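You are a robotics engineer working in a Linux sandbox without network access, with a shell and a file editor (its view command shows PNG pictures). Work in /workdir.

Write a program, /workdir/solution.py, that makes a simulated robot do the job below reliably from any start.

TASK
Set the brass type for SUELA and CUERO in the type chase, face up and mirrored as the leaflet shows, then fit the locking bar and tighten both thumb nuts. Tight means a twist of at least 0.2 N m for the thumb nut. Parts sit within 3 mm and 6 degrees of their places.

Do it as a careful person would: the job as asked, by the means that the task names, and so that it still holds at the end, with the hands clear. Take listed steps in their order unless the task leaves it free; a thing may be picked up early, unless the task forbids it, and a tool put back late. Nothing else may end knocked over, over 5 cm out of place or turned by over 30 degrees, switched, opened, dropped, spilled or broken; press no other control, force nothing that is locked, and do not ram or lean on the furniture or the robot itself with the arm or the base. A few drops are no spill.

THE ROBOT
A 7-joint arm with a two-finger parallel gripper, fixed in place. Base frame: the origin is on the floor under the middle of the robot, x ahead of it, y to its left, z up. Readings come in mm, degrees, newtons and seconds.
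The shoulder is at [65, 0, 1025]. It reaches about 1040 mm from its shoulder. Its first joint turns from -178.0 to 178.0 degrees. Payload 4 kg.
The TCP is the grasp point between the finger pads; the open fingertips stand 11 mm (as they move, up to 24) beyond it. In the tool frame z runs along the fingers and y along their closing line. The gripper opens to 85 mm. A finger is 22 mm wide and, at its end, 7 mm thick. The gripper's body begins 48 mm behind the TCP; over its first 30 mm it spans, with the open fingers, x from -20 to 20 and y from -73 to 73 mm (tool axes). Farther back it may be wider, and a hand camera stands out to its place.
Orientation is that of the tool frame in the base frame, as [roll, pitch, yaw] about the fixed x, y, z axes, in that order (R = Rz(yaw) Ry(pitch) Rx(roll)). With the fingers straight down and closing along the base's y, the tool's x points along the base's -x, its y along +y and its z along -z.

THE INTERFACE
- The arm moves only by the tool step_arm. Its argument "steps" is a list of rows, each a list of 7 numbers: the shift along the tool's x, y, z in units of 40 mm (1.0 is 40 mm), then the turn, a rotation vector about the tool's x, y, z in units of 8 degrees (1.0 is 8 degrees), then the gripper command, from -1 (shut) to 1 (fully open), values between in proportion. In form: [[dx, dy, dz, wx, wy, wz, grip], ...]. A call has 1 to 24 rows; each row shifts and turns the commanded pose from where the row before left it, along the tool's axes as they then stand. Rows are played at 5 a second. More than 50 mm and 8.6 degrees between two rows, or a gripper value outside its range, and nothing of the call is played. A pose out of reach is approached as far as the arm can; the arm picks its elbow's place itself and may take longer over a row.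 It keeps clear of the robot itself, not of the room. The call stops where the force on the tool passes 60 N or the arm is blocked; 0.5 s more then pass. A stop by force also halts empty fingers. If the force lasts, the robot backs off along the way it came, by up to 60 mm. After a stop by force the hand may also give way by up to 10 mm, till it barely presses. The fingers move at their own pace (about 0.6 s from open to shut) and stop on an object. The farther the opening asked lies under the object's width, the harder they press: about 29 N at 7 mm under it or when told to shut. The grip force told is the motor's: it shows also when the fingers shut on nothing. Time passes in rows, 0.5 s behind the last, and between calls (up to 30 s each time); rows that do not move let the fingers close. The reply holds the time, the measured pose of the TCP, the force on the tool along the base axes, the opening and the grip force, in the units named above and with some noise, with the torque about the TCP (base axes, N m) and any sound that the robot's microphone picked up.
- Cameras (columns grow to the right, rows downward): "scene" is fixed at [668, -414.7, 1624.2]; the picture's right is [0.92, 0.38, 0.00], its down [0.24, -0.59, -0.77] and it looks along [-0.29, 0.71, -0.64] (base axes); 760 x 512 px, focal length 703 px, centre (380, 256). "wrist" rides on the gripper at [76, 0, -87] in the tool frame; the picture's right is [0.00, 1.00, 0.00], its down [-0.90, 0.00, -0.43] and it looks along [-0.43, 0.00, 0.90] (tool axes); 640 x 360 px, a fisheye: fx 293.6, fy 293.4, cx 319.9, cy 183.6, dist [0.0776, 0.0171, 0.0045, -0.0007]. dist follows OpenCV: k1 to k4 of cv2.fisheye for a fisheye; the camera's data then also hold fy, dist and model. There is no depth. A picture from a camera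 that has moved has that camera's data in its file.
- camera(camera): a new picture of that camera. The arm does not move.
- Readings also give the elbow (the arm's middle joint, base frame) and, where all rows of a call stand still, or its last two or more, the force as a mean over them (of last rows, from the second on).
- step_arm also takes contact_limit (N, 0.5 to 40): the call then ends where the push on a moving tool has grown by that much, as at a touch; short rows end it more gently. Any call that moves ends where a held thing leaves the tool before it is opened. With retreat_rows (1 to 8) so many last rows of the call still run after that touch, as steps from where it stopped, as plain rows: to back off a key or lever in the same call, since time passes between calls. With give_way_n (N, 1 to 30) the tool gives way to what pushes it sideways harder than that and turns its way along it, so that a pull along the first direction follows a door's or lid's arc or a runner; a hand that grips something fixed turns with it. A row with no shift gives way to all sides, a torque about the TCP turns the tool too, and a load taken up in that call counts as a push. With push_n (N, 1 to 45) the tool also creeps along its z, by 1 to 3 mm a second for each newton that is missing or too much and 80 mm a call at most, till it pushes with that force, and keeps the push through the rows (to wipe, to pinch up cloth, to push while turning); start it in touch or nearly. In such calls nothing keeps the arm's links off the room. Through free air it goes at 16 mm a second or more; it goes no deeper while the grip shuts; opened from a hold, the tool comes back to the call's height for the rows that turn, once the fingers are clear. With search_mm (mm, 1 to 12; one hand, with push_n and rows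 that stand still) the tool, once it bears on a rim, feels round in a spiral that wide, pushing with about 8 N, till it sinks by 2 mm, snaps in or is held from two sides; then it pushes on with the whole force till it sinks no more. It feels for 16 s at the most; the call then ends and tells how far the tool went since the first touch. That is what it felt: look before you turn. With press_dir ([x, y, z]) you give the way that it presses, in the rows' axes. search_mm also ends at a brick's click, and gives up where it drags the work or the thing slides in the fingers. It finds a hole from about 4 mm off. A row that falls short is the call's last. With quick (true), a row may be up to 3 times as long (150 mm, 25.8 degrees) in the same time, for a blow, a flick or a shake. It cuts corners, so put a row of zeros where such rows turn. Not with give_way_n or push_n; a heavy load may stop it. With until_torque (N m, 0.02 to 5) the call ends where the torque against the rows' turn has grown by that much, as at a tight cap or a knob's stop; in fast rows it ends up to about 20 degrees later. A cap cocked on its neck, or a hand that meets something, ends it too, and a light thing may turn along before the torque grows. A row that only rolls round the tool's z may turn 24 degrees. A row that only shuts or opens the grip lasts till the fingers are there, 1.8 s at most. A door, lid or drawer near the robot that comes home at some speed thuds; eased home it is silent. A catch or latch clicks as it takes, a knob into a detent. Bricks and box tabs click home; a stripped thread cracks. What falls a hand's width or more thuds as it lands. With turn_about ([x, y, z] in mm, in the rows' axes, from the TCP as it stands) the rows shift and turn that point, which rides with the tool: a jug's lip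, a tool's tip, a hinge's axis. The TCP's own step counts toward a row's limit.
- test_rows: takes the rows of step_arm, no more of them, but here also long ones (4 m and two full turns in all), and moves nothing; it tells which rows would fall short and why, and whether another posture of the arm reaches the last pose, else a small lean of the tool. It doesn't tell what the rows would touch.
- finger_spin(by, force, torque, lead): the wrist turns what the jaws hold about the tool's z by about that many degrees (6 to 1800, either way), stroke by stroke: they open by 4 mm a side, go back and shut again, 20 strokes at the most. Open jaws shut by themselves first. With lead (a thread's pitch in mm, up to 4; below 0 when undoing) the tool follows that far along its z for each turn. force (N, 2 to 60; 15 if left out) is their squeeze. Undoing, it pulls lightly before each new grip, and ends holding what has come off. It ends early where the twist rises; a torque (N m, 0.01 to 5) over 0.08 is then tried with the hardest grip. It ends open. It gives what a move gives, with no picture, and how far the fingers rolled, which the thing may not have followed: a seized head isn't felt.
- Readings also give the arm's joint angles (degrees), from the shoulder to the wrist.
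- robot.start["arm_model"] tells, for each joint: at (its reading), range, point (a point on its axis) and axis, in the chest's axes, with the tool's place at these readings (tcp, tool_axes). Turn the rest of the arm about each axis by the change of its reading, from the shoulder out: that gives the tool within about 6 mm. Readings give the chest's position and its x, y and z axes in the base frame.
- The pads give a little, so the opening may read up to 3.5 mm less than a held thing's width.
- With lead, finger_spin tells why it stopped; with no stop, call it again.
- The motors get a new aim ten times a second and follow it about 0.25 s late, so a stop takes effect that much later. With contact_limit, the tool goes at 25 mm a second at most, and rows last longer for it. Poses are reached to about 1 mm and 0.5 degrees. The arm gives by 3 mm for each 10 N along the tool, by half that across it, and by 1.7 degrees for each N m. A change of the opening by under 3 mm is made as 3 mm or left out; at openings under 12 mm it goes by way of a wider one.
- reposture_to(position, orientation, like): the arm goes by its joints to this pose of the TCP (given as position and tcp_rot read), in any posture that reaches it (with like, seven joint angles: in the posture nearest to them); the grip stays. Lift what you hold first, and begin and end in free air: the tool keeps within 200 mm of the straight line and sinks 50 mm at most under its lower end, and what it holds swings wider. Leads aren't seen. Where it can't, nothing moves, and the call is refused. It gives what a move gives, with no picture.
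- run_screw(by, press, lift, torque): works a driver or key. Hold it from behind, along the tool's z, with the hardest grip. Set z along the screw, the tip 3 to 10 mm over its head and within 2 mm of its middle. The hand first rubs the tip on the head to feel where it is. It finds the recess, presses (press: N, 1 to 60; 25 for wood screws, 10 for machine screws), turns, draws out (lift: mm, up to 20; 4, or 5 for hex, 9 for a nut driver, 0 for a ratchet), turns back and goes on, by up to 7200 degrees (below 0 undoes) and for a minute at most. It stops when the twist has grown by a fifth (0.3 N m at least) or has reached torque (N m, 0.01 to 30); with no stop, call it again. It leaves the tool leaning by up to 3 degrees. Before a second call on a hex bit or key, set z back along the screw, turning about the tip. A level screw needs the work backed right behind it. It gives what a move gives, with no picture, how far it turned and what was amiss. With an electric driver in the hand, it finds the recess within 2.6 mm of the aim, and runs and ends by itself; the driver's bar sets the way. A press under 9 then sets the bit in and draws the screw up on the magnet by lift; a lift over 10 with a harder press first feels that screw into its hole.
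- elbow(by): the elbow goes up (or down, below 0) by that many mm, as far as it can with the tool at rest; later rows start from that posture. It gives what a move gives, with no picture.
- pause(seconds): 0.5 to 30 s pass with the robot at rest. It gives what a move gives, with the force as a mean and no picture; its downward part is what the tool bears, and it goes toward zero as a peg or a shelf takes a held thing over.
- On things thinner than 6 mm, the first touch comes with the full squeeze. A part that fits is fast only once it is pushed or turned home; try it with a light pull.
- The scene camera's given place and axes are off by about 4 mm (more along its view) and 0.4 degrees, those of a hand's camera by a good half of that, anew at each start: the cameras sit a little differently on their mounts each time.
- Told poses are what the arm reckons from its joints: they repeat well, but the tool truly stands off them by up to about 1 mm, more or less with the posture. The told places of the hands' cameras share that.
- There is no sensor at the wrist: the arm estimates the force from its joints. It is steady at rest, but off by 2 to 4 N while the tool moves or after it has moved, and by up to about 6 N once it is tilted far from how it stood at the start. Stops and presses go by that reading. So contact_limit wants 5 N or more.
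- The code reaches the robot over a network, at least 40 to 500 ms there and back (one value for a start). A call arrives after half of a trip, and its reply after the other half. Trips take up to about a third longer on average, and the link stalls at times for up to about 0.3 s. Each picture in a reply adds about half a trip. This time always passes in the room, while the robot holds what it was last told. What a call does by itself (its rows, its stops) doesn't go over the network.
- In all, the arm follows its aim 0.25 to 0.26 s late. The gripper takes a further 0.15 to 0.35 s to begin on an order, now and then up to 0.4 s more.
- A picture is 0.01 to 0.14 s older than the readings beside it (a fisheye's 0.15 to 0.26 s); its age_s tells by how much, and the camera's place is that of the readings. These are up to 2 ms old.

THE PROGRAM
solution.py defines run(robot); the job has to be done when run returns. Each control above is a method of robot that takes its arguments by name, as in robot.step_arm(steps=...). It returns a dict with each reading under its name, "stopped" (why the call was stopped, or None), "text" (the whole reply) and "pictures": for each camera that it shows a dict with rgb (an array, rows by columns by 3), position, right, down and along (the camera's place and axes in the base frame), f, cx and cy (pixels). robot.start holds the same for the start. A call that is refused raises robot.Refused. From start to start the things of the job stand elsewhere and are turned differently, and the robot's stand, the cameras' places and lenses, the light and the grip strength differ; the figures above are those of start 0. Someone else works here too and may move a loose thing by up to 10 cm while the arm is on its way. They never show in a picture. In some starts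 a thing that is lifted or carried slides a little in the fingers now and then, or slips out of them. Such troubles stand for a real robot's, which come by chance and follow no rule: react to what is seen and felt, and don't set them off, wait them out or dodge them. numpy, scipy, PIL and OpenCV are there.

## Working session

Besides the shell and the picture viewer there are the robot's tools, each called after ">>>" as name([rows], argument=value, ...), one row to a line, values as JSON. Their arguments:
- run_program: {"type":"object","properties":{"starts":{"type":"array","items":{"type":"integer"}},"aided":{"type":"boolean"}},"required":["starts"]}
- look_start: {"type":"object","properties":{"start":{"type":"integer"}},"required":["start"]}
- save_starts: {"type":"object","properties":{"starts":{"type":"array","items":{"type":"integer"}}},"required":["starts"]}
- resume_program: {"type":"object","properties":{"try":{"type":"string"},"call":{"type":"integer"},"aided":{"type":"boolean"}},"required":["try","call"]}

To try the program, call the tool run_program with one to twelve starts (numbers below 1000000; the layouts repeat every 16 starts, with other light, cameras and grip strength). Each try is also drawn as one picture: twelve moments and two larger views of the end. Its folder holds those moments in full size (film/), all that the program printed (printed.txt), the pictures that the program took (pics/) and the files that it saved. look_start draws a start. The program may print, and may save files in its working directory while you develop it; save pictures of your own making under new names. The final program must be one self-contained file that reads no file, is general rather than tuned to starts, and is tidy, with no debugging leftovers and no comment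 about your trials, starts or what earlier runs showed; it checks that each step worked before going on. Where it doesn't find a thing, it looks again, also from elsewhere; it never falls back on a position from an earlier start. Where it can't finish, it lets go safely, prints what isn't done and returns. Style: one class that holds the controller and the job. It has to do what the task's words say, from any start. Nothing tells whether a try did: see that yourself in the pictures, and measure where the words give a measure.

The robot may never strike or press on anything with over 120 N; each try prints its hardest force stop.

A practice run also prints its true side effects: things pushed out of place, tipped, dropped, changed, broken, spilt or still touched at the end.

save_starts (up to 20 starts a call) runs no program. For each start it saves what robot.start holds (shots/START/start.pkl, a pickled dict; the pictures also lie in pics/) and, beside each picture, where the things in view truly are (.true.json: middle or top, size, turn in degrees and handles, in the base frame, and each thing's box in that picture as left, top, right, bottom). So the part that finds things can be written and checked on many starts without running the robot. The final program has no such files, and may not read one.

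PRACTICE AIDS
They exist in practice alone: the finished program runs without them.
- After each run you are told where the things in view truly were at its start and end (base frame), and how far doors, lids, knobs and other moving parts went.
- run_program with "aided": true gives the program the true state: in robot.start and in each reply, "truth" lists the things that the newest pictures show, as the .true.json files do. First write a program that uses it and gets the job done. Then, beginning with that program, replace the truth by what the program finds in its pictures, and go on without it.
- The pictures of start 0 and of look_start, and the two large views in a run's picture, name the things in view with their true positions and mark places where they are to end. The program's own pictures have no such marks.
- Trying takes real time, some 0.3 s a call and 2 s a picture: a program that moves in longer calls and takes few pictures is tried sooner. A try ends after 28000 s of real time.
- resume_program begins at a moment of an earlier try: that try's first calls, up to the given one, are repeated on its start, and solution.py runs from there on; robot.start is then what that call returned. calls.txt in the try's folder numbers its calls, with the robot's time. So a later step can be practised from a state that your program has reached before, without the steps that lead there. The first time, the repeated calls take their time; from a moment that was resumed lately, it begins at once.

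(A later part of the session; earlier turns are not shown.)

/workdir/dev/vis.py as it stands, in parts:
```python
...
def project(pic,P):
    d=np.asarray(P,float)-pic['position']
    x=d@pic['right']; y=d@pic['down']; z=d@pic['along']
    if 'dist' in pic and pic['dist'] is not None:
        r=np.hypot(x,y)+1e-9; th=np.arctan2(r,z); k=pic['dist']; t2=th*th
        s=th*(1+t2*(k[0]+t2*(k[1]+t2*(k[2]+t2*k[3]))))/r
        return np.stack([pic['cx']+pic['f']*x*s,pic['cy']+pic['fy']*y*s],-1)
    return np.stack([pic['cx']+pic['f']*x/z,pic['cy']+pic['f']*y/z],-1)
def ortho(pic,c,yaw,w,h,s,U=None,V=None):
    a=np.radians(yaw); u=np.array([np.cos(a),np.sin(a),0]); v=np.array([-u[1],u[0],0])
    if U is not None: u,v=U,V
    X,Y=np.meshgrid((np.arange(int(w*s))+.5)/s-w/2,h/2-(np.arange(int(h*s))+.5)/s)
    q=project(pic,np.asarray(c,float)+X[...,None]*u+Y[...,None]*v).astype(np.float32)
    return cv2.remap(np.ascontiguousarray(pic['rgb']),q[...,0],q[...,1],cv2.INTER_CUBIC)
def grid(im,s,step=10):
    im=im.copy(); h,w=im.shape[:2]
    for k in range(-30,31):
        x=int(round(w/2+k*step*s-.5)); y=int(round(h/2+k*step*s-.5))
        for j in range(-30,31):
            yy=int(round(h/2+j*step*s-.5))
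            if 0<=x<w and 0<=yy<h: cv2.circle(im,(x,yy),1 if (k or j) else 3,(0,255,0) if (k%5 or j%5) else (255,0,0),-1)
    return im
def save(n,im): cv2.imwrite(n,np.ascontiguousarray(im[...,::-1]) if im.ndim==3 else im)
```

```bash
cd /workdir; cut -c1-150 runs/005_start9/printed.txt
```

```text
go err [ 0.35 -0.07  0.2 ] [ 0.1 -0.3  0.1] F [-0.6, 0.2, -0.6] 2.4 [58.6, 25.8, 5.2, 101.3, -2.5, 53.1, 82.5] 
x.2 err [ 0.01  0.21 -0.4 ] [ 0.  -0.2  0. ] F [-0.5, 0.1, -0.5] 3.2 [58.6, 25.7, 5.2, 101.3, -2.5, 53.1, 82.7] 
x.2 err [-0.19  0.21 -0.4 ] [ 0.  -0.2  0. ] F [-0.4, 0.2, -0.4] 4.0 [58.6, 25.7, 5.2, 101.3, -2.5, 53.1, 82.7] 
x.2 err [-0.39  0.21 -0.4 ] [ 0.  -0.2  0. ] F [-0.5, 0.1, -0.5] 4.9 [58.6, 25.7, 5.2, 101.3, -2.5, 53.1, 82.7] 
x.2 err [-0.59  0.21 -0.4 ] [ 0.  -0.2  0. ] F [-0.5, 0.2, -0.5] 5.7 [58.6, 25.7, 5.2, 101.3, -2.5, 53.1, 82.7] 
x.2 err [-0.79  0.21 -0.4 ] [ 0.  -0.2  0. ] F [-0.5, 0.2, -0.5] 6.7 [58.6, 25.7, 5.2, 101.3, -2.5, 53.1, 82.7] 
x.2 err [-0.21  0.85 -0.4 ] [ 0.  -0.2  0. ] F [-0.5, -0.2, -1.1] 7.5 [58.6, 25.8, 5.2, 101.2, -2.5, 53.1, 82.6] 
x.2 err [ 0.23 -0.21 -0.1 ] [ 0.  -0.2  0. ] F [0.0, 0.1, -1.2] 8.4 [58.7, 25.8, 5.2, 101.3, -2.5, 53.1, 82.4] 
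x.2 err [-0.04  0.   -0.2 ] [ 0.  -0.2  0. ] F [0.0, 0.1, -1.2] 9.2 [58.7, 25.8, 5.2, 101.3, -2.5, 53.1, 82.5] 
x.2 err [-0.24  0.   -0.1 ] [ 0.  -0.2  0. ] F [0.0, 0.1, -1.3] 10.1 [58.7, 25.8, 5.2, 101.3, -2.5, 53.1, 82.5] 
x.2 err [-0.37 -0.07 -0.1 ] [ 0.  -0.2  0. ] F [0.0, 0.2, -1.3] 10.9 [58.7, 25.8, 5.2, 101.3, -2.5, 53.1, 82.5] 
x.2 err [-0.72 -0.07 -0.1 ] [ 0.  -0.2  0. ] F [0.0, 0.2, -1.3] 11.8 [58.7, 25.8, 5.2, 101.3, -2.5, 53.1, 82.5] 
x.2 err [ 0.29  0.42 -0.4 ] [ 0.  -0.2  0. ] F [-0.2, -0.2, -1.3] 12.6 [58.8, 25.8, 5.1, 101.1, -2.5, 53.2, 82.4] 
y.3 err [ 0.07  0.05 -0.3 ] [ 0.  -0.2  0. ] F [-0.2, -0.2, -1.2] 13.4 [58.8, 25.8, 5.1, 101.2, -2.5, 53.1, 82.4] 
y.3 err [ 0.07 -0.25 -0.4 ] [ 0.  -0.2  0. ] F [-0.3, 0.0, -1.3] 14.2 [58.8, 25.8, 5.1, 101.2, -2.5, 53.1, 82.4] 
y.3 err [ 0.07 -0.55 -0.4 ] [ 0.  -0.2  0. ] F [-0.3, -0.1, -1.3] 15.1 [58.8, 25.8, 5.1, 101.2, -2.5, 53.1, 82.4] 
y.3 err [ 0.07 -0.85 -0.4 ] [ 0.  -0.2  0. ] F [-0.2, 0.0, -1.3] 15.9 [58.8, 25.8, 5.1, 101.2, -2.5, 53.1, 82.4] 
y.3 err [ 0.29  0.62 -0.4 ] [ 0.  -0.2  0. ] F [-0.2, 0.2, -0.4] 16.8 [59.9, 26.0, 6.7, 100.9, -3.4, 53.3, 83.2] 
y.3 err [ 0.07  0.25 -0.4 ] [ 0.  -0.2  0. ] F [-0.3, 0.1, -0.3] 17.7 [59.8, 26.0, 6.7, 100.9, -3.3, 53.3, 83.2] 
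y.3 err [ 0.15 -0.12 -0.4 ] [ 0.  -0.2  0. ] F [-0.3, 0.2, -0.3] 18.5 [59.8, 26.0, 6.7, 100.9, -3.3, 53.3, 83.2] 
y.3 err [ 0.07 -0.35 -0.4 ] [ 0.  -0.2  0. ] F [-0.3, 0.2, -0.4] 19.3 [59.8, 26.0, 6.7, 100.9, -3.3, 53.3, 83.2] 
y.3 err [-0.77 -0.23 -0.3 ] [ 0.  -0.2  0. ] F [-0.6, -0.3, -0.2] 20.2 [59.7, 26.1, 6.6, 100.8, -3.4, 53.4, 83.3] 
y.3 err [ 0.29  0.11 -0.2 ] [ 0.  -0.2  0. ] F [-0.5, -0.6, -0.3] 21.0 [59.8, 26.2, 6.6, 100.6, -3.3, 53.4, 83.2] 
z1 err [ 0.5   0.04 -0.1 ] [ 0.  -0.2  0. ] F [-0.5, -0.2, -0.4] 21.9 [59.8, 26.3, 6.6, 100.7, -3.4, 53.2, 83.2] 
z1 err [ 0.5   0.32 -0.2 ] [ 0.  -0.2  0. ] F [-0.4, 0.0, -0.4] 22.7 [59.8, 26.3, 6.6, 100.8, -3.4, 53.1, 83.2] 
z1 err [ 0.15  0.25 -0.1 ] [ 0.  -0.2  0. ] F [-0.6, 0.0, -0.4] 23.5 [59.7, 26.4, 6.6, 100.9, -3.4, 52.9, 83.2] 
z1 err [0.43 0.11 0.1 ] [ 0.  -0.2  0. ] F [-0.3, -0.1, -0.6] 24.4 [59.7, 26.5, 6.5, 101.0, -3.4, 52.7, 83.2] 
z1 err [ 0.5   0.04 -0.  ] [ 0.  -0.2  0. ] F [0.1, 0.2, -0.2] 25.2 [59.7, 26.6, 6.5, 101.1, -3.4, 52.5, 83.2] 
z1 err [0.5  0.18 0.2 ] [ 0.  -0.2  0. ] F [-0.1, 0.0, -0.5] 26.1 [59.7, 26.7, 6.5, 101.2, -3.4, 52.3, 83.2] 
z1 err [0.36 0.04 0.3 ] [ 0.  -0.2  0. ] F [-0.2, 0.2, -0.7] 26.9 [59.7, 26.8, 6.5, 101.3, -3.4, 52.1, 83.2] 
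z1 err [0.36 0.04 0.5 ] [ 0.  -0.2  0. ] F [0.0, 0.1, -0.6] 27.8 [59.7, 26.9, 6.4, 101.4, -3.4, 52.0, 83.2] 
z1 err [ 0.36  0.04 -0.6 ] [ 0.  -0.2  0. ] F [0.0, 0.1, -0.6] 28.6 [59.7, 26.9, 6.4, 101.4, -3.4, 52.0, 83.2] 
z1 err [ 0.43 -0.03 -0.5 ] [ 0.  -0.2  0. ] F [0.0, 0.1, -0.6] 29.4 [59.7, 27.0, 6.4, 101.5, -3.4, 51.8, 83.2] 
up err [ 0.07  0.18 -0.3 ] [-0.1 -0.2 -0. ] F [-1.1, 0.5, -2.0] 30.3 [59.6, 26.1, 6.4, 100.7, -3.2, 53.3, 83.0] 
dn err [ 0.36 -0.24  0.4 ] [ 0.  -0.2  0. ] F [-0.3, 0.5, -0.2] 31.9 [59.4, 27.0, 6.1, 101.6, -3.3, 51.7, 83.1] 
up err [ 0.29 -0.03 -0.  ] [-0.1 -0.2 -0. ] F [-1.0, 0.5, -1.6] 32.7 [59.4, 26.1, 6.1, 100.8, -3.0, 53.3, 82.9] 
dn err [0.15 0.11 0.4 ] [ 0.  -0.2  0. ] F [-1.3, 0.0, 0.2] 34.4 [59.2, 27.1, 5.9, 101.5, -3.1, 51.7, 82.9] 
up err [ 0.07 -0.38 -0.1 ] [-0.1 -0.2 -0. ] F [-0.6, 0.1, -2.1] 35.2 [59.2, 26.1, 5.8, 100.8, -2.9, 53.3, 82.8] 
dn err [ 0.43  0.25 -0.  ] [ 0.  -0.2  0. ] F [0.5, 0.0, 0.5] 36.8 [59.0, 27.0, 5.6, 101.5, -3.0, 51.7, 82.8] 
up err [-0.07 -0.38 -0.4 ] [-0.1 -0.2 -0. ] F [0.2, -0.7, -0.5] 37.7 [59.0, 26.0, 5.6, 100.8, -2.8, 53.3, 82.7] 
dn err [-0.28 -0.17  0.3 ] [ 0.  -0.2  0. ] F [0.8, -0.1, 1.0] 39.3 [58.8, 27.0, 5.4, 101.5, -2.8, 51.7, 82.7] 
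up err [ 0.   -0.45 -0.3 ] [ 0.  -0.2  0. ] F [1.2, -0.1, -0.5] 40.2 [58.8, 26.1, 5.3, 100.8, -2.6, 53.3, 82.6] 
dn err [-0.35  0.18  0.3 ] [ 0.  -0.2  0. ] F [0.8, 1.3, 0.3] 41.8 [58.6, 27.0, 5.1, 101.5, -2.7, 51.7, 82.6] 
up err [ 0.22 -0.1  -0.4 ] [-0.1 -0.2 -0. ] F [0.6, 1.4, -2.2] 42.6 [59.8, 26.1, 6.7, 100.8, -3.4, 53.3, 83.2] 
dn err [0.07 0.32 0.1 ] [ 0.  -0.2  0. ] F [0.4, 0.8, -0.3] 44.4 [59.6, 27.1, 6.4, 101.5, -3.4, 51.7, 83.3] 
up err [-0.14  0.25 -0.3 ] [-0.1 -0.2 -0. ] F [0.9, 1.1, -0.9] 45.2 [59.5, 26.1, 6.4, 100.7, -3.2, 53.3, 83.1] 
dnC err [-0.07  0.04 -0.3 ] [ 0.  -0.2  0. ] F [0.6, 1.1, -0.9] 46.8 [59.4, 27.0, 6.2, 101.5, -3.3, 51.7, 83.1] 
up err [-0.21 -0.1  -0.  ] [ 0.  -0.2  0. ] F [-0.2, 0.7, -1.6] 47.7 [59.4, 26.1, 6.1, 100.8, -3.0, 53.3, 83.0] 
dnC err [ 0.15 -0.03  0.2 ] [ 0.  -0.2  0. ] F [-0.9, 0.7, 0.2] 49.3 [59.2, 27.1, 5.9, 101.5, -3.1, 51.7, 83.0] 
up err [-0.21 -0.1  -0.4 ] [-0.1 -0.2 -0. ] F [-1.1, 1.2, -0.9] 50.1 [59.2, 26.1, 5.8, 100.7, -2.9, 53.3, 82.8] 
dnC err [-0.21  0.04 -0.  ] [ 0.  -0.2  0. ] F [-0.2, 1.6, -0.1] 52.0 [59.0, 27.0, 5.6, 101.4, -3.0, 51.7, 82.9] 
up err [-0.63  0.18 -0.  ] [-0.1 -0.2 -0. ] F [0.0, 1.0, -1.0] 52.9 [59.0, 26.1, 5.6, 100.7, -2.8, 53.3, 82.7] 
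dnC err [-0.21  0.18  0.7 ] [ 0.  -0.2  0. ] F [-0.8, 0.6, -0.1] 54.5 [58.8, 27.1, 5.4, 101.5, -2.8, 51.6, 82.7] 
up err [-0.35  0.04 -0.2 ] [-0.1 -0.2 -0. ] F [-0.8, -0.4, -1.6] 55.3 [58.8, 26.1, 5.3, 100.8, -2.6, 53.3, 82.6] 
dnC err [0.   0.11 0.1 ] [ 0.  -0.2  0. ] F [-0.2, 0.2, -0.1] 57.0 [59.7, 27.0, 6.6, 101.5, -3.6, 51.7, 83.5] 
up err [-0.35 -0.1  -0.6 ] [-0.1 -0.2 -0. ] F [-1.1, 0.6, -1.4] 57.8 [59.7, 26.0, 6.6, 100.8, -3.3, 53.3, 83.3] 
dnC err [-0.21  0.32  0.4 ] [ 0.  -0.2  0. ] F [-0.5, 0.3, -0.2] 59.4 [59.5, 27.1, 6.4, 101.5, -3.4, 51.7, 83.3] 
up err [-0.21  0.04 -0.3 ] [-0.1 -0.2 -0. ] F [-0.4, -0.3, -0.9] 60.3 [59.5, 26.1, 6.3, 100.8, -3.2, 53.3, 83.1] 
dnslow err [-0.07 -0.1  -1.6 ] [ 0.  -0.2  0. ] F [-0.3, -0.3, 0.3] 65.3 [59.4, 26.8, 6.1, 101.4, -3.2, 52.0, 83.1] 
up err [-0.14 -0.03 -1.5 ] [-0.1 -0.2 -0. ] F [-0.2, 0.3, -1.2] 66.2 [59.3, 26.0, 6.1, 100.7, -3.0, 53.5, 82.9] 
dnslow err [ 0.   -0.03 -2.6 ] [ 0.  -0.2  0. ] F [0.0, 0.5, -0.9] 71.2 [59.2, 26.7, 5.9, 101.3, -3.1, 52.1, 83.0] 
up err [-0.14 -0.31 -2.4 ] [-0.1 -0.2 -0. ] F [0.0, 1.2, -1.3] 72.0 [59.2, 25.9, 5.8, 100.6, -2.9, 53.6, 82.8] 
dnslow err [ 0.   -0.03 -3.5 ] [ 0.  -0.2  0. ] F [0.2, 0.0, 0.0] 77.1 [59.1, 26.7, 5.7, 101.2, -2.9, 52.3, 82.8] 
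up err [-0.14  0.11 -3.3 ] [-0.1 -0.2 -0. ] F [-0.3, -0.2, -1.5] 77.9 [59.0, 25.8, 5.6, 100.5, -2.7, 53.9, 82.7] 
dnslow err [-0.56 -0.31 -4.3 ] [ 0.  -0.2  0. ] F [-0.4, 0.9, -0.3] 82.9 [58.9, 26.5, 5.4, 101.2, -2.8, 52.4, 82.7] 
up err [ 0.36 -0.1  -5.1 ] [ 0.  -0.2  0. ] F [0.2, 1.2, -1.0] 83.8 [58.9, 25.7, 5.4, 100.3, -2.6, 54.2, 82.4] 
dn+wait err [-0.42 -0.03 -4.7 ] [ 0.  -0.2  0. ] F [0.1, 0.8, -0.2] 86.4 [58.7, 26.6, 5.2, 101.1, -2.6, 52.5, 82.6] 
up err [ 0.43  0.11 -4.2 ] [ 0.  -0.2  0. ] F [0.0, 0.3, -0.9] 87.2 [59.8, 25.8, 6.7, 100.3, -3.3, 54.1, 83.1] 
dn+wait err [ 0.    0.11 -4.5 ] [ 0.  -0.2  0. ] F [-0.6, 1.1, 1.0] 89.7 [59.6, 26.6, 6.4, 101.1, -3.3, 52.5, 83.2] 
up err [-0.35 -0.38 -4.6 ] [-0.1 -0.2 -0. ] F [-0.6, 1.3, -0.1] 90.5 [59.6, 25.6, 6.4, 100.4, -3.1, 54.1, 83.0] 
dn+wait err [-0.14 -0.17 -4.5 ] [ 0.  -0.2  0. ] F [-0.8, 1.1, 0.9] 92.9 [59.4, 26.6, 6.2, 101.1, -3.2, 52.5, 83.1] 
up err [ 0.07 -0.38 -4.7 ] [-0.1 -0.2 -0. ] F [-0.8, 1.1, -0.7] 93.9 [59.4, 25.6, 6.1, 100.4, -3.0, 54.1, 82.9] 
dn+wait err [-0.07  0.32 -4.7 ] [ 0.  -0.2  0. ] F [-0.7, 0.7, -0.3] 96.4 [59.2, 26.6, 5.9, 101.1, -3.0, 52.5, 82.9] 
up err [-0.21 -0.1  -4.3 ] [ 0.  -0.2  0. ] F [0.2, 1.4, -1.1] 97.2 [59.2, 25.7, 5.8, 100.4, -2.8, 54.0, 82.8] 
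dnG err [ 0.22  0.04 -4.5 ] [ 0.  -0.2  0. ] F [-0.3, 1.5, -0.5] 98.9 [59.1, 26.6, 5.6, 101.1, -2.9, 52.5, 82.7] 
up err [ 0.  -0.6 -4.9] [ 0.  -0.2  0. ] F [-0.4, 0.6, -1.2] 99.7 [59.0, 25.6, 5.6, 100.4, -2.7, 54.1, 82.6] 
dnG err [ 0.   -0.03 -4.5 ] [ 0.  -0.2  0. ] F [-0.5, 1.1, 0.3] 101.3 [58.8, 26.6, 5.4, 101.1, -2.7, 52.5, 82.6] 
up err [-0.28 -0.6  -5.1 ] [ 0.  -0.2  0. ] F [0.2, 0.4, -0.5] 102.2 [58.8, 25.6, 5.3, 100.4, -2.5, 54.1, 82.5] 
dnG err [ 0.22 -0.24 -4.8 ] [ 0.  -0.2  0. ] F [0.3, 0.7, -0.5] 103.8 [58.7, 26.6, 5.1, 101.1, -2.6, 52.5, 82.5] 
up err [ 0.15 -0.45 -4.8 ] [ 0.  -0.2  0. ] F [0.4, 0.6, -1.2] 104.6 [58.6, 25.7, 5.0, 100.4, -2.4, 54.0, 82.3] 
dnG err [-0.49 -0.53 -4.7 ] [ 0.  -0.2  0. ] F [0.3, 0.5, 0.6] 106.3 [58.5, 26.5, 4.9, 101.2, -2.4, 52.5, 82.4] 
yaw.2 err [-0.42 -0.45 -5.  ] [-0.  -0.2 -0.2] F [0.4, 0.4, 0.6] 107.1 [58.5, 26.5, 4.9, 101.2, -2.4, 52.5, 82.4] 
yaw.2 err [-0.56 -0.45 -3.9 ] [ 0.  -0.2  0.1] F [0.5, 0.3, 0.1] 108.0 [58.5, 26.6, 5.0, 101.3, -2.5, 52.3, 82.0] 
yaw.2 err [-0.64 -0.38 -4.1 ] [-0.  -0.2 -0.1] F [0.5, 0.4, 0.1] 108.8 [58.5, 26.5, 5.0, 101.3, -2.5, 52.3, 82.0] 
yaw.2 err [-0.64 -0.37 -4.1 ] [ 0.  -0.2  0.2] F [0.4, 0.6, 0.3] 109.6 [58.6, 26.5, 5.1, 101.2, -2.6, 52.3, 81.5] 
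yaw.2 err [-0.64 -0.37 -4.1 ] [ 0.  -0.2 -0. ] F [0.4, 0.6, 0.3] 110.5 [58.6, 26.5, 5.1, 101.3, -2.6, 52.3, 81.5] 
yaw.2 err [-0.64 -0.37 -4.1 ] [-0.  -0.2 -0.2] F [0.4, 0.5, 0.3] 111.3 [58.6, 26.5, 5.1, 101.3, -2.6, 52.3, 81.5] 
y+-.6 err [-0.57 -1.04 -4.1 ] [-0.  -0.2 -0.2] F [0.3, 0.6, 0.3] 112.2 [58.6, 26.5, 5.1, 101.3, -2.6, 52.3, 81.5] 
y+-.6 err [-0.64 -0.37 -4.1 ] [-0.  -0.2 -0.2] F [0.3, 0.6, 0.3] 113.0 [58.6, 26.5, 5.1, 101.3, -2.6, 52.3, 81.5] 
y+-.6 err [-0.64 -0.97 -4.1 ] [-0.  -0.2 -0.2] F [0.3, 0.6, 0.3] 113.9 [58.6, 26.5, 5.1, 101.3, -2.6, 52.3, 81.5] 
y+-.6 err [-0.64 -0.37 -4.1 ] [-0.  -0.2 -0.2] F [0.4, 0.6, 0.3] 114.7 [58.6, 26.5, 5.1, 101.3, -2.6, 52.3, 81.5] 
y+-.6 err [-0.57 -1.04 -4.1 ] [-0.  -0.2 -0.2] F [0.4, 0.6, 0.3] 115.6 [58.6, 26.5, 5.1, 101.3, -2.6, 52.3, 81.5] 
y+-.6 err [-0.64 -0.37 -4.1 ] [-0.  -0.2 -0.2] F [0.4, 0.6, 0.2] 116.4 [58.6, 26.5, 5.1, 101.3, -2.6, 52.3, 81.5] 
```

```bash
cd /workdir; python3 - <<'E'
import sys; sys.path.insert(0,'dev')
from vis import *
D=dict(pickle.load(open('runs/004_start9/log.pkl','rb')))
c=np.array([393.1,408.1,758.5])
ims=[grid(ortho(D[n]['pictures']['wrist'],c,-45,230,110,3.4),3.4) for n in ['c0','c1','c2','c3','c4','grip-1']]
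save('dev/v.png',np.vstack([np.hstack(ims[0:2]),np.hstack(ims[2:4]),np.hstack(ims[4:6])]))
up=lambda n,x0,y0,w,h,f: cv2.resize(np.clip((D[n]['pictures']['wrist']['rgb'][y0:y0+h,x0:x0+w]/255.)**.7*255,0,255).astype(np.uint8),None,fx=f,fy=f,interpolation=cv2.INTER_CUBIC)
save('dev/v2.png',np.vstack([np.hstack([up('bar',0,60,100,80,5),up('grip-0.53',455,180,100,80,5),up('c0',270,0,100,80,5)]),np.hstack([up('11_thumb nut',270,30,100,80,5),up('nut low2',270,230,100,80,5),up('bar',270,0,100,80,5)])]))
E
```

```text
(no output)
```

View /workdir/dev/v.png

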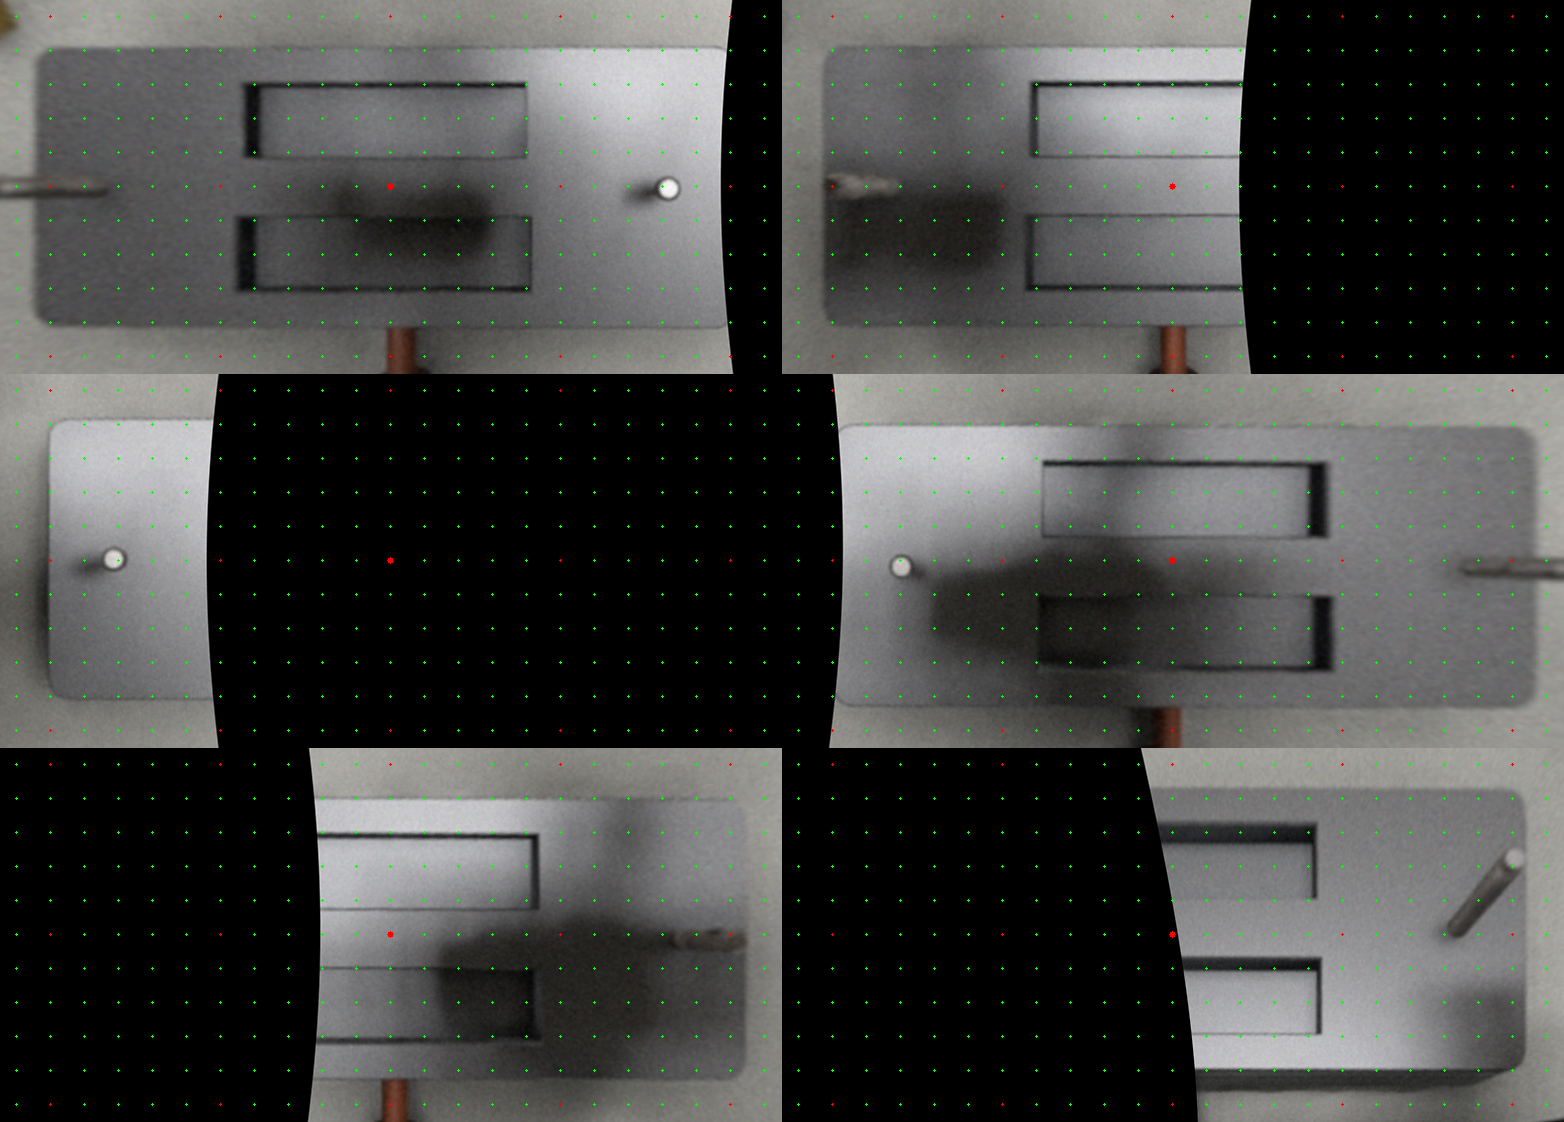

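View /workdir/dev/v2.png

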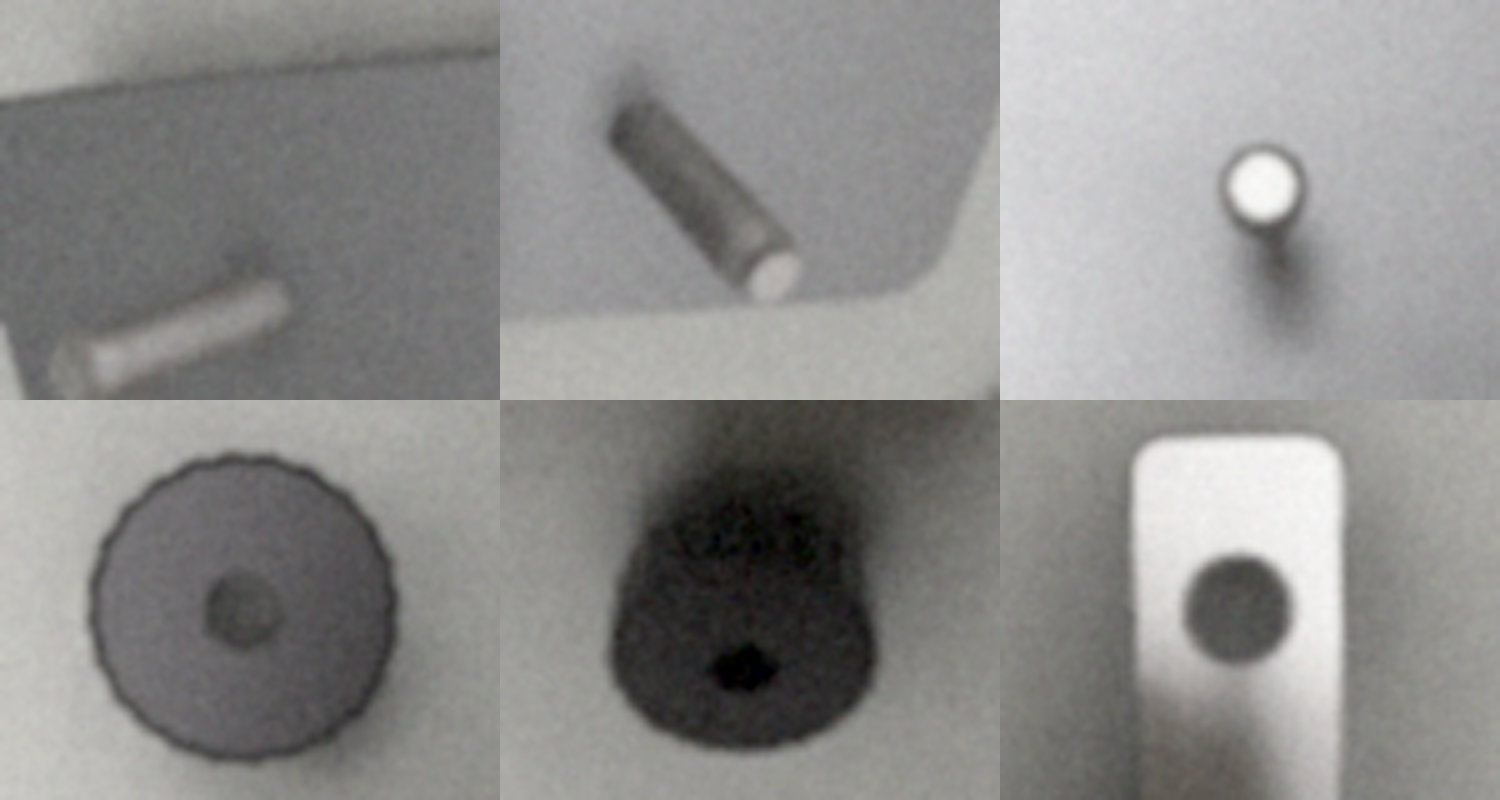

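```bash
cd /workdir; cat > dev/dims.py <<'E'
import sys; sys.path.insert(0,'dev')
from vis import *
from scipy.spatial.transform import Rotation as Rot
from scipy.optimize import least_squares
from scipy.special import erf
from scipy.ndimage import map_coordinates
def corr(pic,m):
    R=np.column_stack([pic['right'],pic['down'],pic['along']]); R2=R@Rot.from_rotvec(m[3:],degrees=True).as_matrix()
    return {**pic,'position':pic['position']+R@m[:3],'right':R2[:,0],'down':R2[:,1],'along':R2[:,2]}
def frame(p):
    a=np.radians(p[3]); return np.array([[np.cos(a),-np.sin(a),0],[np.sin(a),np.cos(a),0],[0,0,1]])
def edges(d):
    # d: pocket half width, row offset, half len far, half len near, depth, bevel
    P=[];N=[];H=[];G=[]
    def rect(cx,cy,a,b,sg,h,mar,g):
        for ax,(l,o) in enumerate(((a,b),(b,a))):
            n=int(round((100,40,40,10.7)[ax+2*(g>0)]/3.5))
            for s in (-1,1):
                for t in np.linspace(-l+mar,l-mar,n):
                    p=[t,s*o] if ax==0 else [s*o,t]; nn=[0,s*sg] if ax==0 else [s*sg,0]
                    P.append([cx+p[0],cy+p[1],0]);N.append(nn+[0]);H.append(h);G.append(g*4+ax*2+(s>0))
    rect(0,0,100,40,1,18,8,0); rect(0,d[1],d[2],d[0],-1,d[4],5,1); rect(0,-d[1],d[3],d[0],-1,d[4],5,2)
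    return np.array(P,float),np.array(N,float),np.array(H),np.array(G)
def measure(pic,pose,d,reach,sig=1.0):
    P,N,H,G=edges(d); F=frame(pose); P=P@F.T+pose[:3]; N=N@F.T; T=np.cross([0,0,1],N)
    g=pic['rgb'].astype(np.float32).mean(2)
    q=project(pic,P); qn=project(pic,P+N)-q; qt=project(pic,P+T)-q; qt/=np.linalg.norm(qt,axis=1)[:,None]
    n=np.stack([-qt[:,1],qt[:,0]],1); n*=np.sign((n*qn).sum(1))[:,None]; sc=(n*qn).sum(1)
    w=np.maximum(((project(pic,P-H[:,None]*[0,0,1])-q)*n).sum(1),0)
    b0=((project(pic,P-d[5]*N)-q)*n).sum(1); b1=np.maximum(((project(pic,P-d[5]*np.array([0,0,1]))-q)*n).sum(1),w); b1=np.maximum(b1,b0)
    s=np.arange(-reach-4,reach+4.01,.25); 
    pts=q[:,None,None]+s[None,:,None,None]*n[:,None,None]+np.arange(-4,5)[None,None,:,None]*qt[:,None,None]
    prof=map_coordinates(g,[pts[...,1],pts[...,0]],order=1,cval=np.nan).mean(2)
    k=np.arange(-4,4.01,.25); Phi=lambda x:.5+.5*erf(x/sig/2**.5)
    ins=1-Phi(k-b0[:,None]); out=Phi(k-b1[:,None]); band=1-ins-out
    A=np.stack([ins+.25*band,out+1e-3*k],2); Q,_=np.linalg.qr(A)
    W=np.lib.stride_tricks.sliding_window_view(prof,len(k),axis=1)
    res=(W**2).sum(2)-((W@Q)**2).sum(2); var=W.var(2)*len(k)
    score=(var-res)/(var+len(k)*9)
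    ok=np.isfinite(score).all(1); score=np.nan_to_num(score); j=score.argmax(1).clip(1,score.shape[1]-2); i=np.arange(len(j))
    a,b,c=score[i,j-1],score[i,j],score[i,j+1]; t=(j+np.clip(.5*(a-c)/(a-2*b+c-1e-9),-1,1))*.25-reach
    ok&=(b>.55)&(abs(t)<reach-.3)
    return q+t[:,None]*n,n,ok,G,b
if __name__=='__main__':
  for run,names,c in (('003_start0','abcdefg',[393,549,758.5,-45]),('004_start9',['c0','c1','c2','c3','c4','grip-1','bar'],[393,408,758.5,-45])):
    D=dict(pickle.load(open(f'runs/{run}/log.pkl','rb'))); pics=[D[n]['pictures']['wrist'] for n in names]
    x=np.array([*c,0,0,0,0,0,0,10.7,19,40,41.5,6,.3])
    for reach in (8,5,3,2,2,2):
        M=[measure(corr(p,x[4:10]),x[:4],x[10:],reach) for p in pics]
        def f(y):
            P=edges(np.r_[y[10:],x[14:]])[0]@frame(y).T+y[:3]
            return np.concatenate([((project(corr(p,y[4:10]),P)-m[0])*m[1]).sum(1)[m[2]] for p,m in zip(pics,M)]+[y[4:7]/10,y[7:10]/2])
        r=least_squares(f,x[:14],loss='cauchy',f_scale=.3*reach/2); x[:14]=r.x
    print(run,np.round(x,2),len(r.fun),np.median(abs(r.fun)))
    P=edges(x[10:])[0]@frame(x).T+x[:3]
    for n,p,m in zip(names,pics,M):
        e=((project(corr(p,x[4:10]),P)-m[0])*m[1]).sum(1)
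        print(n,' '.join(f"{np.median(e[m[2]&(m[3]==g)]):5.2f}({(m[2]&(m[3]==g)).sum():2d})" if (m[2]&(m[3]==g)).any() else '    -    ' for g in range(12)))
    pickle.dump(x,open(f'dev/x_{run}.pkl','wb'))
E
python3 dev/dims.py
```

```text
003_start0 [ 2.4603e+02  7.0679e+02  7.5506e+02 -4.5290e+01  2.1748e+02  8.3400e+00
  2.6700e+00  2.4000e-01 -2.5000e-01  5.4000e-01  1.0560e+01  1.9130e+01
  4.0240e+01  4.1730e+01  6.0000e+00  3.0000e-01] 633 0.3046982955828551
a -0.18(29)  0.90( 3) -0.59( 8) -0.36( 8) -0.24( 7) -0.04(11)  0.40( 3)  0.10( 3)  0.32( 6) -0.05(11)  0.24( 3)  0.26( 3)
b  1.31(28) -1.25( 6)     -      0.13( 6)     -      1.57(11)     -     -0.47( 3) -1.34(10)  1.60( 8)     -     -0.67( 3)
c -0.02(28) -0.76(17)  0.59( 1)  0.78( 7) -0.95( 7)  1.40(11)     -     -1.48( 3) -0.42(11)  0.82(11)     -         -    
d -0.33(29) -0.14(20)     -     -0.44(10) -0.48( 4)  0.76(11)     -     -0.22( 3) -0.14(11)  0.06(10)  1.32( 2) -0.10( 3)
e  0.03(26)  1.15(23)  0.26(10) -0.13(10) -0.41( 1) -0.51( 7) -0.10( 3)  0.19( 3) -0.02(11) -0.09(10)  0.55( 3) -0.47( 3)
f  0.04(28)  0.96(24) -0.16( 9)  0.10(11) -0.30( 1) -0.14( 6)  0.04( 3)  0.60( 3)  0.13(11) -0.06(10) -0.70( 3)  0.81( 3)
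g     -     -0.04(10)  0.37( 1)  0.08( 3)  0.62(11)  0.25(11)     -         -         -         -         -         -    
004_start9 [ 3.9328e+02  4.0739e+02  7.6430e+02 -4.5200e+01 -3.1000e-01 -1.2000e-01
 -1.8300e+00 -2.3000e-01  3.0000e-01  3.3000e-01  1.0550e+01  1.9060e+01
  4.0530e+01  4.1810e+01  6.0000e+00  3.0000e-01] 488 0.2768634698126904
c0 -0.17(19)  0.30(24) -0.06(11)     -     -0.02(11) -0.09(11) -1.35( 3)  0.18( 3)  0.12(11) -0.26(10)  0.15( 3)  0.47( 3)
c1  0.30(15)  0.22(15)  0.25(11)     -     -0.19( 8) -0.03( 8)  0.04( 1)     -     -0.34( 7)  0.46( 8)  0.48( 1)     -    
c2  0.07( 6) -0.09( 6) -0.66(11)     -         -         -         -         -         -         -         -         -    
c3 -1.11(18)  0.92(21)     -     -0.34(11)  1.50( 8) -1.18(11) -0.29( 3)  0.08( 3)  1.47( 7) -1.47( 2) -0.93( 3)  0.01( 3)
c4  0.22(16) -0.38(14)     -     -0.17( 7) -0.07( 8)  0.24( 8)     -      0.96( 3)  0.12( 4) -0.09( 7)     -         -    
grip-1  0.15(13)  0.04(15)     -      0.21(11)     -      0.35( 6)     -     -0.14( 3)  0.11( 5)  0.51( 5)     -     -0.14( 3)
bar -0.10(17)  1.09(16)     -         -      0.08(10)     -      1.37( 1)     -     -0.77(11) -1.27( 1)  1.32( 1) -1.33( 1)
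```

```bash
cd /workdir; cat > dev/truth.py <<'E'
import json, numpy as np
def things(s):
    T={}
    for c in ('scene','wrist'):
        for t in json.load(open(f'/workdir/shots/{s}/pics/000_{c}.true.json'))['things']: T[(t['name'],tuple(t['centre']))]=t
    L=list(T.values()); N={t['name']:t for t in L}
    # chase frame from spare letters, which keep their place beside it
    if 'letter t type' in N: t=N['letter t type']; yaw=t['yaw']-10; off=(209.2,-106.3)
    else: t=N['letter m type']; yaw=t['yaw']+6; off=(-179.6,14.0)
    a=np.radians(yaw); u=np.array([np.cos(a),np.sin(a)]); v=np.array([-u[1],u[0]])
    return L,N,yaw,u,v,t
E
python3 - <<'E'
import sys; sys.path.insert(0,'dev')
from truth import *
L,N,yaw,u,v,t=things(1); c=np.array(N['type chase']['centre'][:2])+v*42.5
off={k:np.array([(np.array(N[k]['centre'][:2])-c)@u,(np.array(N[k]['centre'][:2])-c)@v]) for k in('letter t type','letter m type')}; print(off)
def poly(t,n=40):
    a=np.radians(t['yaw']); R=np.array([[np.cos(a),-np.sin(a)],[np.sin(a),np.cos(a)]]); w,h=t['size'][:2]
    if 'nut' in t['name']: q=np.linspace(0,6.28,n); return np.c_[np.cos(q),np.sin(q)]*13+t['centre'][:2]
    g=np.linspace(-.5,.5,n); P=np.vstack([np.c_[g*w,g*0+h/2],np.c_[g*w,g*0-h/2],np.c_[g*0+w/2,g*h],np.c_[g*0-w/2,g*h]]); return P@R.T+t['centre'][:2]
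for s in range(16):
    L,N,yaw,u,v,t=things(s); o=off[t['name']]; c=np.array(t['centre'][:2])-o[0]*u-o[1]*v
    L=[t for t in L if t['name'] not in('type chase','leaflet')]
    L.append(dict(name='chase',centre=[*c,0],yaw=yaw,size=[200,80])); L.append(dict(name='handle',centre=[*(c-v*82),0],yaw=yaw,size=[17,85]))
    PP=[poly(t) for t in L]; out=[]
    for i,t in enumerate(L[:-2]):
        if 'heel' in t['name']: continue
        d=[(np.linalg.norm(PP[i][:,None]-PP[j][None],axis=2).min(),L[j]['name']) for j in range(len(L)) if j!=i]; m=min(d)
        q=np.array(t['centre'][:2])-c
        out.append((m[0],t['name'].replace('letter ','').replace(' type',''),m[1].replace('letter ','').replace(' type',''),q@u,q@v,np.hypot(t['centre'][0]-65,t['centre'][1])))
    out.sort(); print(s,'c',np.round(c),yaw,'gaps',[(round(o[0]),o[1],o[2]) for o in out[:4]],'far',[(o[1],round(o[3]),round(o[4])) for o in out if o[4]>100],'u',round(min(o[3] for o in out)),round(max(o[3] for o in out)),'v',round(min(o[4] for o in out)),'r',round(min(o[5] for o in out)),round(max(o[5] for o in out)))
E
```

```text
{'letter t type': array([ 240.4163056 , -104.72539674]), 'letter m type': array([-179.60512242,   15.48275606])}
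0 c [392. 548.] -45.0 gaps [(23, 'c', 'm'), (23, 'm', 'c'), (26, 'e', 'r'), (26, 'r', 'e')] far [('locking bar', -47, 109), ('u', -242, 123)] u -257 254 v -184 r 451 842
1 c [392. 477.] -45.0 gaps [(22, 'l', 'm'), (22, 'm', 'l'), (25, 'locking bar', 'chase'), (35, 'thumb nut', 'u')] far [('e', -45, 153)] u -217 251 v -181 r 406 737
2 c [427. 442.] -45.0 gaps [(22, 'a', 's'), (22, 's', 'a'), (28, 'thumb nut', 'u'), (28, 'u', 'thumb nut')] far [('c', 10, 109), ('locking bar', 148, 110), ('e', 281, 138)] u -234 281 v -195 r 373 741
3 c [462. 336.] -45.0 gaps [(16, 'c', 'l'), (16, 'l', 'c'), (25, 'm', 'c'), (25, 'e', 'chase')] far [('locking bar', -4, 125), ('a', 150, 140), ('u', 311, 161)] u -194 311 v -181 r 338 766
4 c [427. 442.] -45.0 gaps [(17, 'locking bar', 't'), (17, 't', 'locking bar'), (22, 'u', 'chase'), (27, 'e', 'thumb nut')] far [('thumb nut', -136, 102)] u -247 258 v -194 r 381 698
5 c [357. 442.] -45.0 gaps [(19, 'o', 'u'), (19, 'u', 'o'), (25, 'a', 'r'), (25, 'r', 'a')] far [('l', -243, 160)] u -247 243 v -203 r 349 763
6 c [392. 477.] -45.0 gaps [(20, 'locking bar', 'chase'), (22, 'u', 'locking bar'), (32, 'c', 'l'), (32, 'l', 'c')] far [('u', 37, 114)] u -259 243 v -194 r 375 694
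7 c [392. 477.] -45.0 gaps [(17, 'locking bar', 'thumb nut'), (17, 'thumb nut', 'locking bar'), (21, 'c', 'm'), (21, 'm', 'c')] far [('u', 255, 114)] u -182 296 v -200 r 371 698
8 c [615. 310.] -90.0 gaps [(20, 'thumb nut', 'chase'), (26, 'e', 'r'), (26, 'r', 'e'), (33, 'c', 'chase')] far [('thumb nut', 270, 170)] u -271 304 v -201 r 450 858
9 c [392. 407.] -45.0 gaps [(21, 'e', 'chase'), (23, 'locking bar', 'e'), (34, 'a', 'thumb nut'), (34, 'thumb nut', 'a')] far [('locking bar', -29, 119), ('a', 195, 112), ('r', 279, 199)] u -244 280 v -180 r 361 751
10 c [356. 442.] -45.0 gaps [(16, 'c', 'locking bar'), (16, 'locking bar', 'c'), (31, 's', 'chase'), (39, 'm', 'thumb nut')] far [('locking bar', 8, 118)] u -296 318 v -199 r 325 681
11 c [498. 442.] -45.0 gaps [(19, 'u', 'heel lift'), (27, 'c', 'chase'), (39, 's', 't'), (39, 't', 's')] far [('thumb nut', -61, 102)] u -251 300 v -182 r 482 744
12 c [392. 477.] -45.0 gaps [(24, 'u', 'chase'), (25, 'u', 'chase'), (30, 'm', 'u'), (34, 'locking bar', 'chase')] far [('r', 332, 117)] u -239 332 v -171 r 398 739
13 c [427. 300.] -45.0 gaps [(18, 'e', 'locking bar'), (18, 'locking bar', 'e'), (24, 'u', 'locking bar'), (27, 'l', 'chase')] far [('e', -157, 110), ('u', 20, 116), ('thumb nut', 129, 106)] u -229 274 v -184 r 296 604
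14 c [533. 407.] -45.0 gaps [(16, 'locking bar', 'chase'), (21, 'thumb nut', 'chase'), (26, 'c', 'm'), (26, 'm', 'c')] far [('e', 226, 138)] u -222 270 v -166 r 482 803
15 c [463. 336.] -45.0 gaps [(18, 'l', 'chase'), (18, 'o', 'u'), (18, 'u', 'o'), (20, 'r', 't')] far [('thumb nut', 242, 102)] u -244 242 v -183 r 381 683
```

```bash
cd /workdir; cat > dev/base.py <<'E'
import numpy as np, cv2, pickle, time, os
from scipy.spatial.transform import Rotation as Rot
Z=np.array([0,0,1.])
def wrap(a): return (a+180)%360-180
def heading(yaw): a=np.radians(yaw); return np.array([np.cos(a),np.sin(a),0])
def down(yaw):
    x=heading(yaw); return np.column_stack([x,np.cross(-Z,x),-Z])
def azi(p): return np.degrees(np.arctan2(p[1],p[0]-65))
class B:
    def __init__(s,robot):
        s.r=robot; s.gap=85.; s.take(robot.start); s.ap=s.p.copy(); s.aR=s.R.copy(); s.log=[]
    def take(s,rep):
        s.rep=rep; s.p=np.array(rep['position'],float); s.R=Rot.from_euler('xyz',rep['tcp_rot'],degrees=True).as_matrix()
    def sync(s): s.ap=s.p.copy(); s.aR=s.R.copy()
    def play(s,path,**k):
        for i in range(0,len(path),24):
            rows=[]
            for p,R in path[i:i+24]:
                rows.append([float(x) for x in (*(s.aR.T@(p-s.ap)/40),*(Rot.from_matrix(s.aR.T@R).as_rotvec(degrees=True)/8),s.gap/42.5-1)]); s.ap,s.aR=np.array(p,float),R
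            s.take(s.r.step_arm(steps=rows,**k))
            if s.rep['stopped'] or 'push_n' in k or 'give_way_n' in k: s.sync(); return s.rep['stopped']
            s.ap=s.ap+.2*(s.p-s.ap); s.aR=s.aR@Rot.from_rotvec(.5*Rot.from_matrix(s.aR.T@s.R).as_rotvec()).as_matrix()
    def yaw(s): return np.degrees(np.arctan2(s.aR[1,0],s.aR[0,0]))
    def go(s,p,yaw=None,step=45,quiet=False,**k):
        p=np.array(p,float); y0=s.yaw(); yaw=y0 if yaw is None else yaw
        j=s.rep['joint angles'][6]; t0=j+wrap(y0-azi(s.ap)-j); turn=wrap(yaw-azi(p))-t0+wrap(azi(p)-azi(s.ap))
        if abs(wrap(yaw-y0))<20 and abs(t0+wrap(yaw-y0)-wrap(azi(p)-azi(s.ap)))<190: turn=wrap(yaw-y0)
        n=max(1,int(np.ceil(np.linalg.norm(p-s.ap)/step)),int(np.ceil(abs(turn)/8)))
        st=s.play([(s.ap+(p-s.ap)*f,down(y0+turn*f)) for f in np.arange(1,n+1)/n],**k)
        if not quiet or st: print('go',np.round(p,1),round(yaw,1),'err',np.round(s.p-p,1),s.rep['tcp_rot'],'F',s.rep['force'],'open',s.rep['opening'],s.rep['finger_force'],st or '','t',s.rep['t'],'J',s.rep['joint angles'])
        return st
    def grip(s,gap):
        s.gap=gap; s.play([(s.ap,s.aR)]); print('grip',gap,s.rep['opening'],s.rep['finger_force'],s.rep['force'],s.p)
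    def home(s,p,yaw):
        rot=Rot.from_matrix(down(yaw)).as_euler('xyz',degrees=True)
        s.take(s.r.reposture_to(position=[float(x) for x in p],orientation=[float(x) for x in rot],like=[float(azi(p)),30,0,90,0,60,float(wrap(yaw-azi(p)))])); s.sync(); print('home',s.rep['text'])
    def snap(s,name,cam='wrist'):
        time.sleep(.35); rep=s.r.camera(camera=cam); s.log.append((name,rep)); pickle.dump(s.log,open('log.pkl','wb')); return rep
def truth_frame(TT):
    N={t['name']:t for t in TT}
    if 'letter t type' in N: t=N['letter t type']; yaw=t['yaw']-10; o=(240.4,-104.7)
    else: t=N['letter m type']; yaw=t['yaw']+6; o=(-179.6,15.5)
    u=heading(yaw); v=heading(yaw+90); c=np.array(t['centre'])-o[0]*u-(o[1]-1.5)*v; c[2]=0
    return c,yaw,u,v
E
cat dev/base.py > solution.py; cat >> solution.py <<'E'
def run(robot):
    b=B(robot); TT=robot.start['truth']; c,yaw,u,v=truth_frame(TT); b.log.append(('start',robot.start))
    b.home(c+u*150-v*20+Z*970,yaw+180); b.snap('sv0')
    b.go(c+u*330-v*20+Z*970); b.snap('sv1'); b.go(c-u*50-v*20+Z*970); b.snap('sv2')
    b.go(c+u*60+Z*830); b.snap('c0'); b.go(c+v*30+Z*810); b.snap('c1'); b.go(c-v*30+u*30+Z*810); b.snap('c2')
    b.go(c+Z*830,yaw+90); b.snap('c3')
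    b.go(c-u*60+Z*830,yaw); b.snap('c4'); b.go(c+v*30+Z*810); b.snap('c5'); b.go(c-v*30-u*30+Z*810); b.snap('c6')
    b.go(b.ap*[1,1,0]+Z*830); b.gap=30
    for i,t in enumerate(TT):
        if t['name'] in('type chase','leaflet','heel lift','letter m type','letter t type'): continue
        p=np.array(t['centre'])*[1,1,0]
        ys=[t['yaw'],t['yaw']+180]; ys=[y for y in ys if abs(wrap(y-azi(p)))<165]
        y=min(ys,key=lambda y:heading(y)@v if (p-c)@v>80 else abs(wrap(y-azi(p))))
        b.go(p-heading(y)*30+Z*820,y,quiet=True); b.snap(f'{i}_'+t['name'])
    b.snap('s','scene')
E
```

```text
(no output)
```

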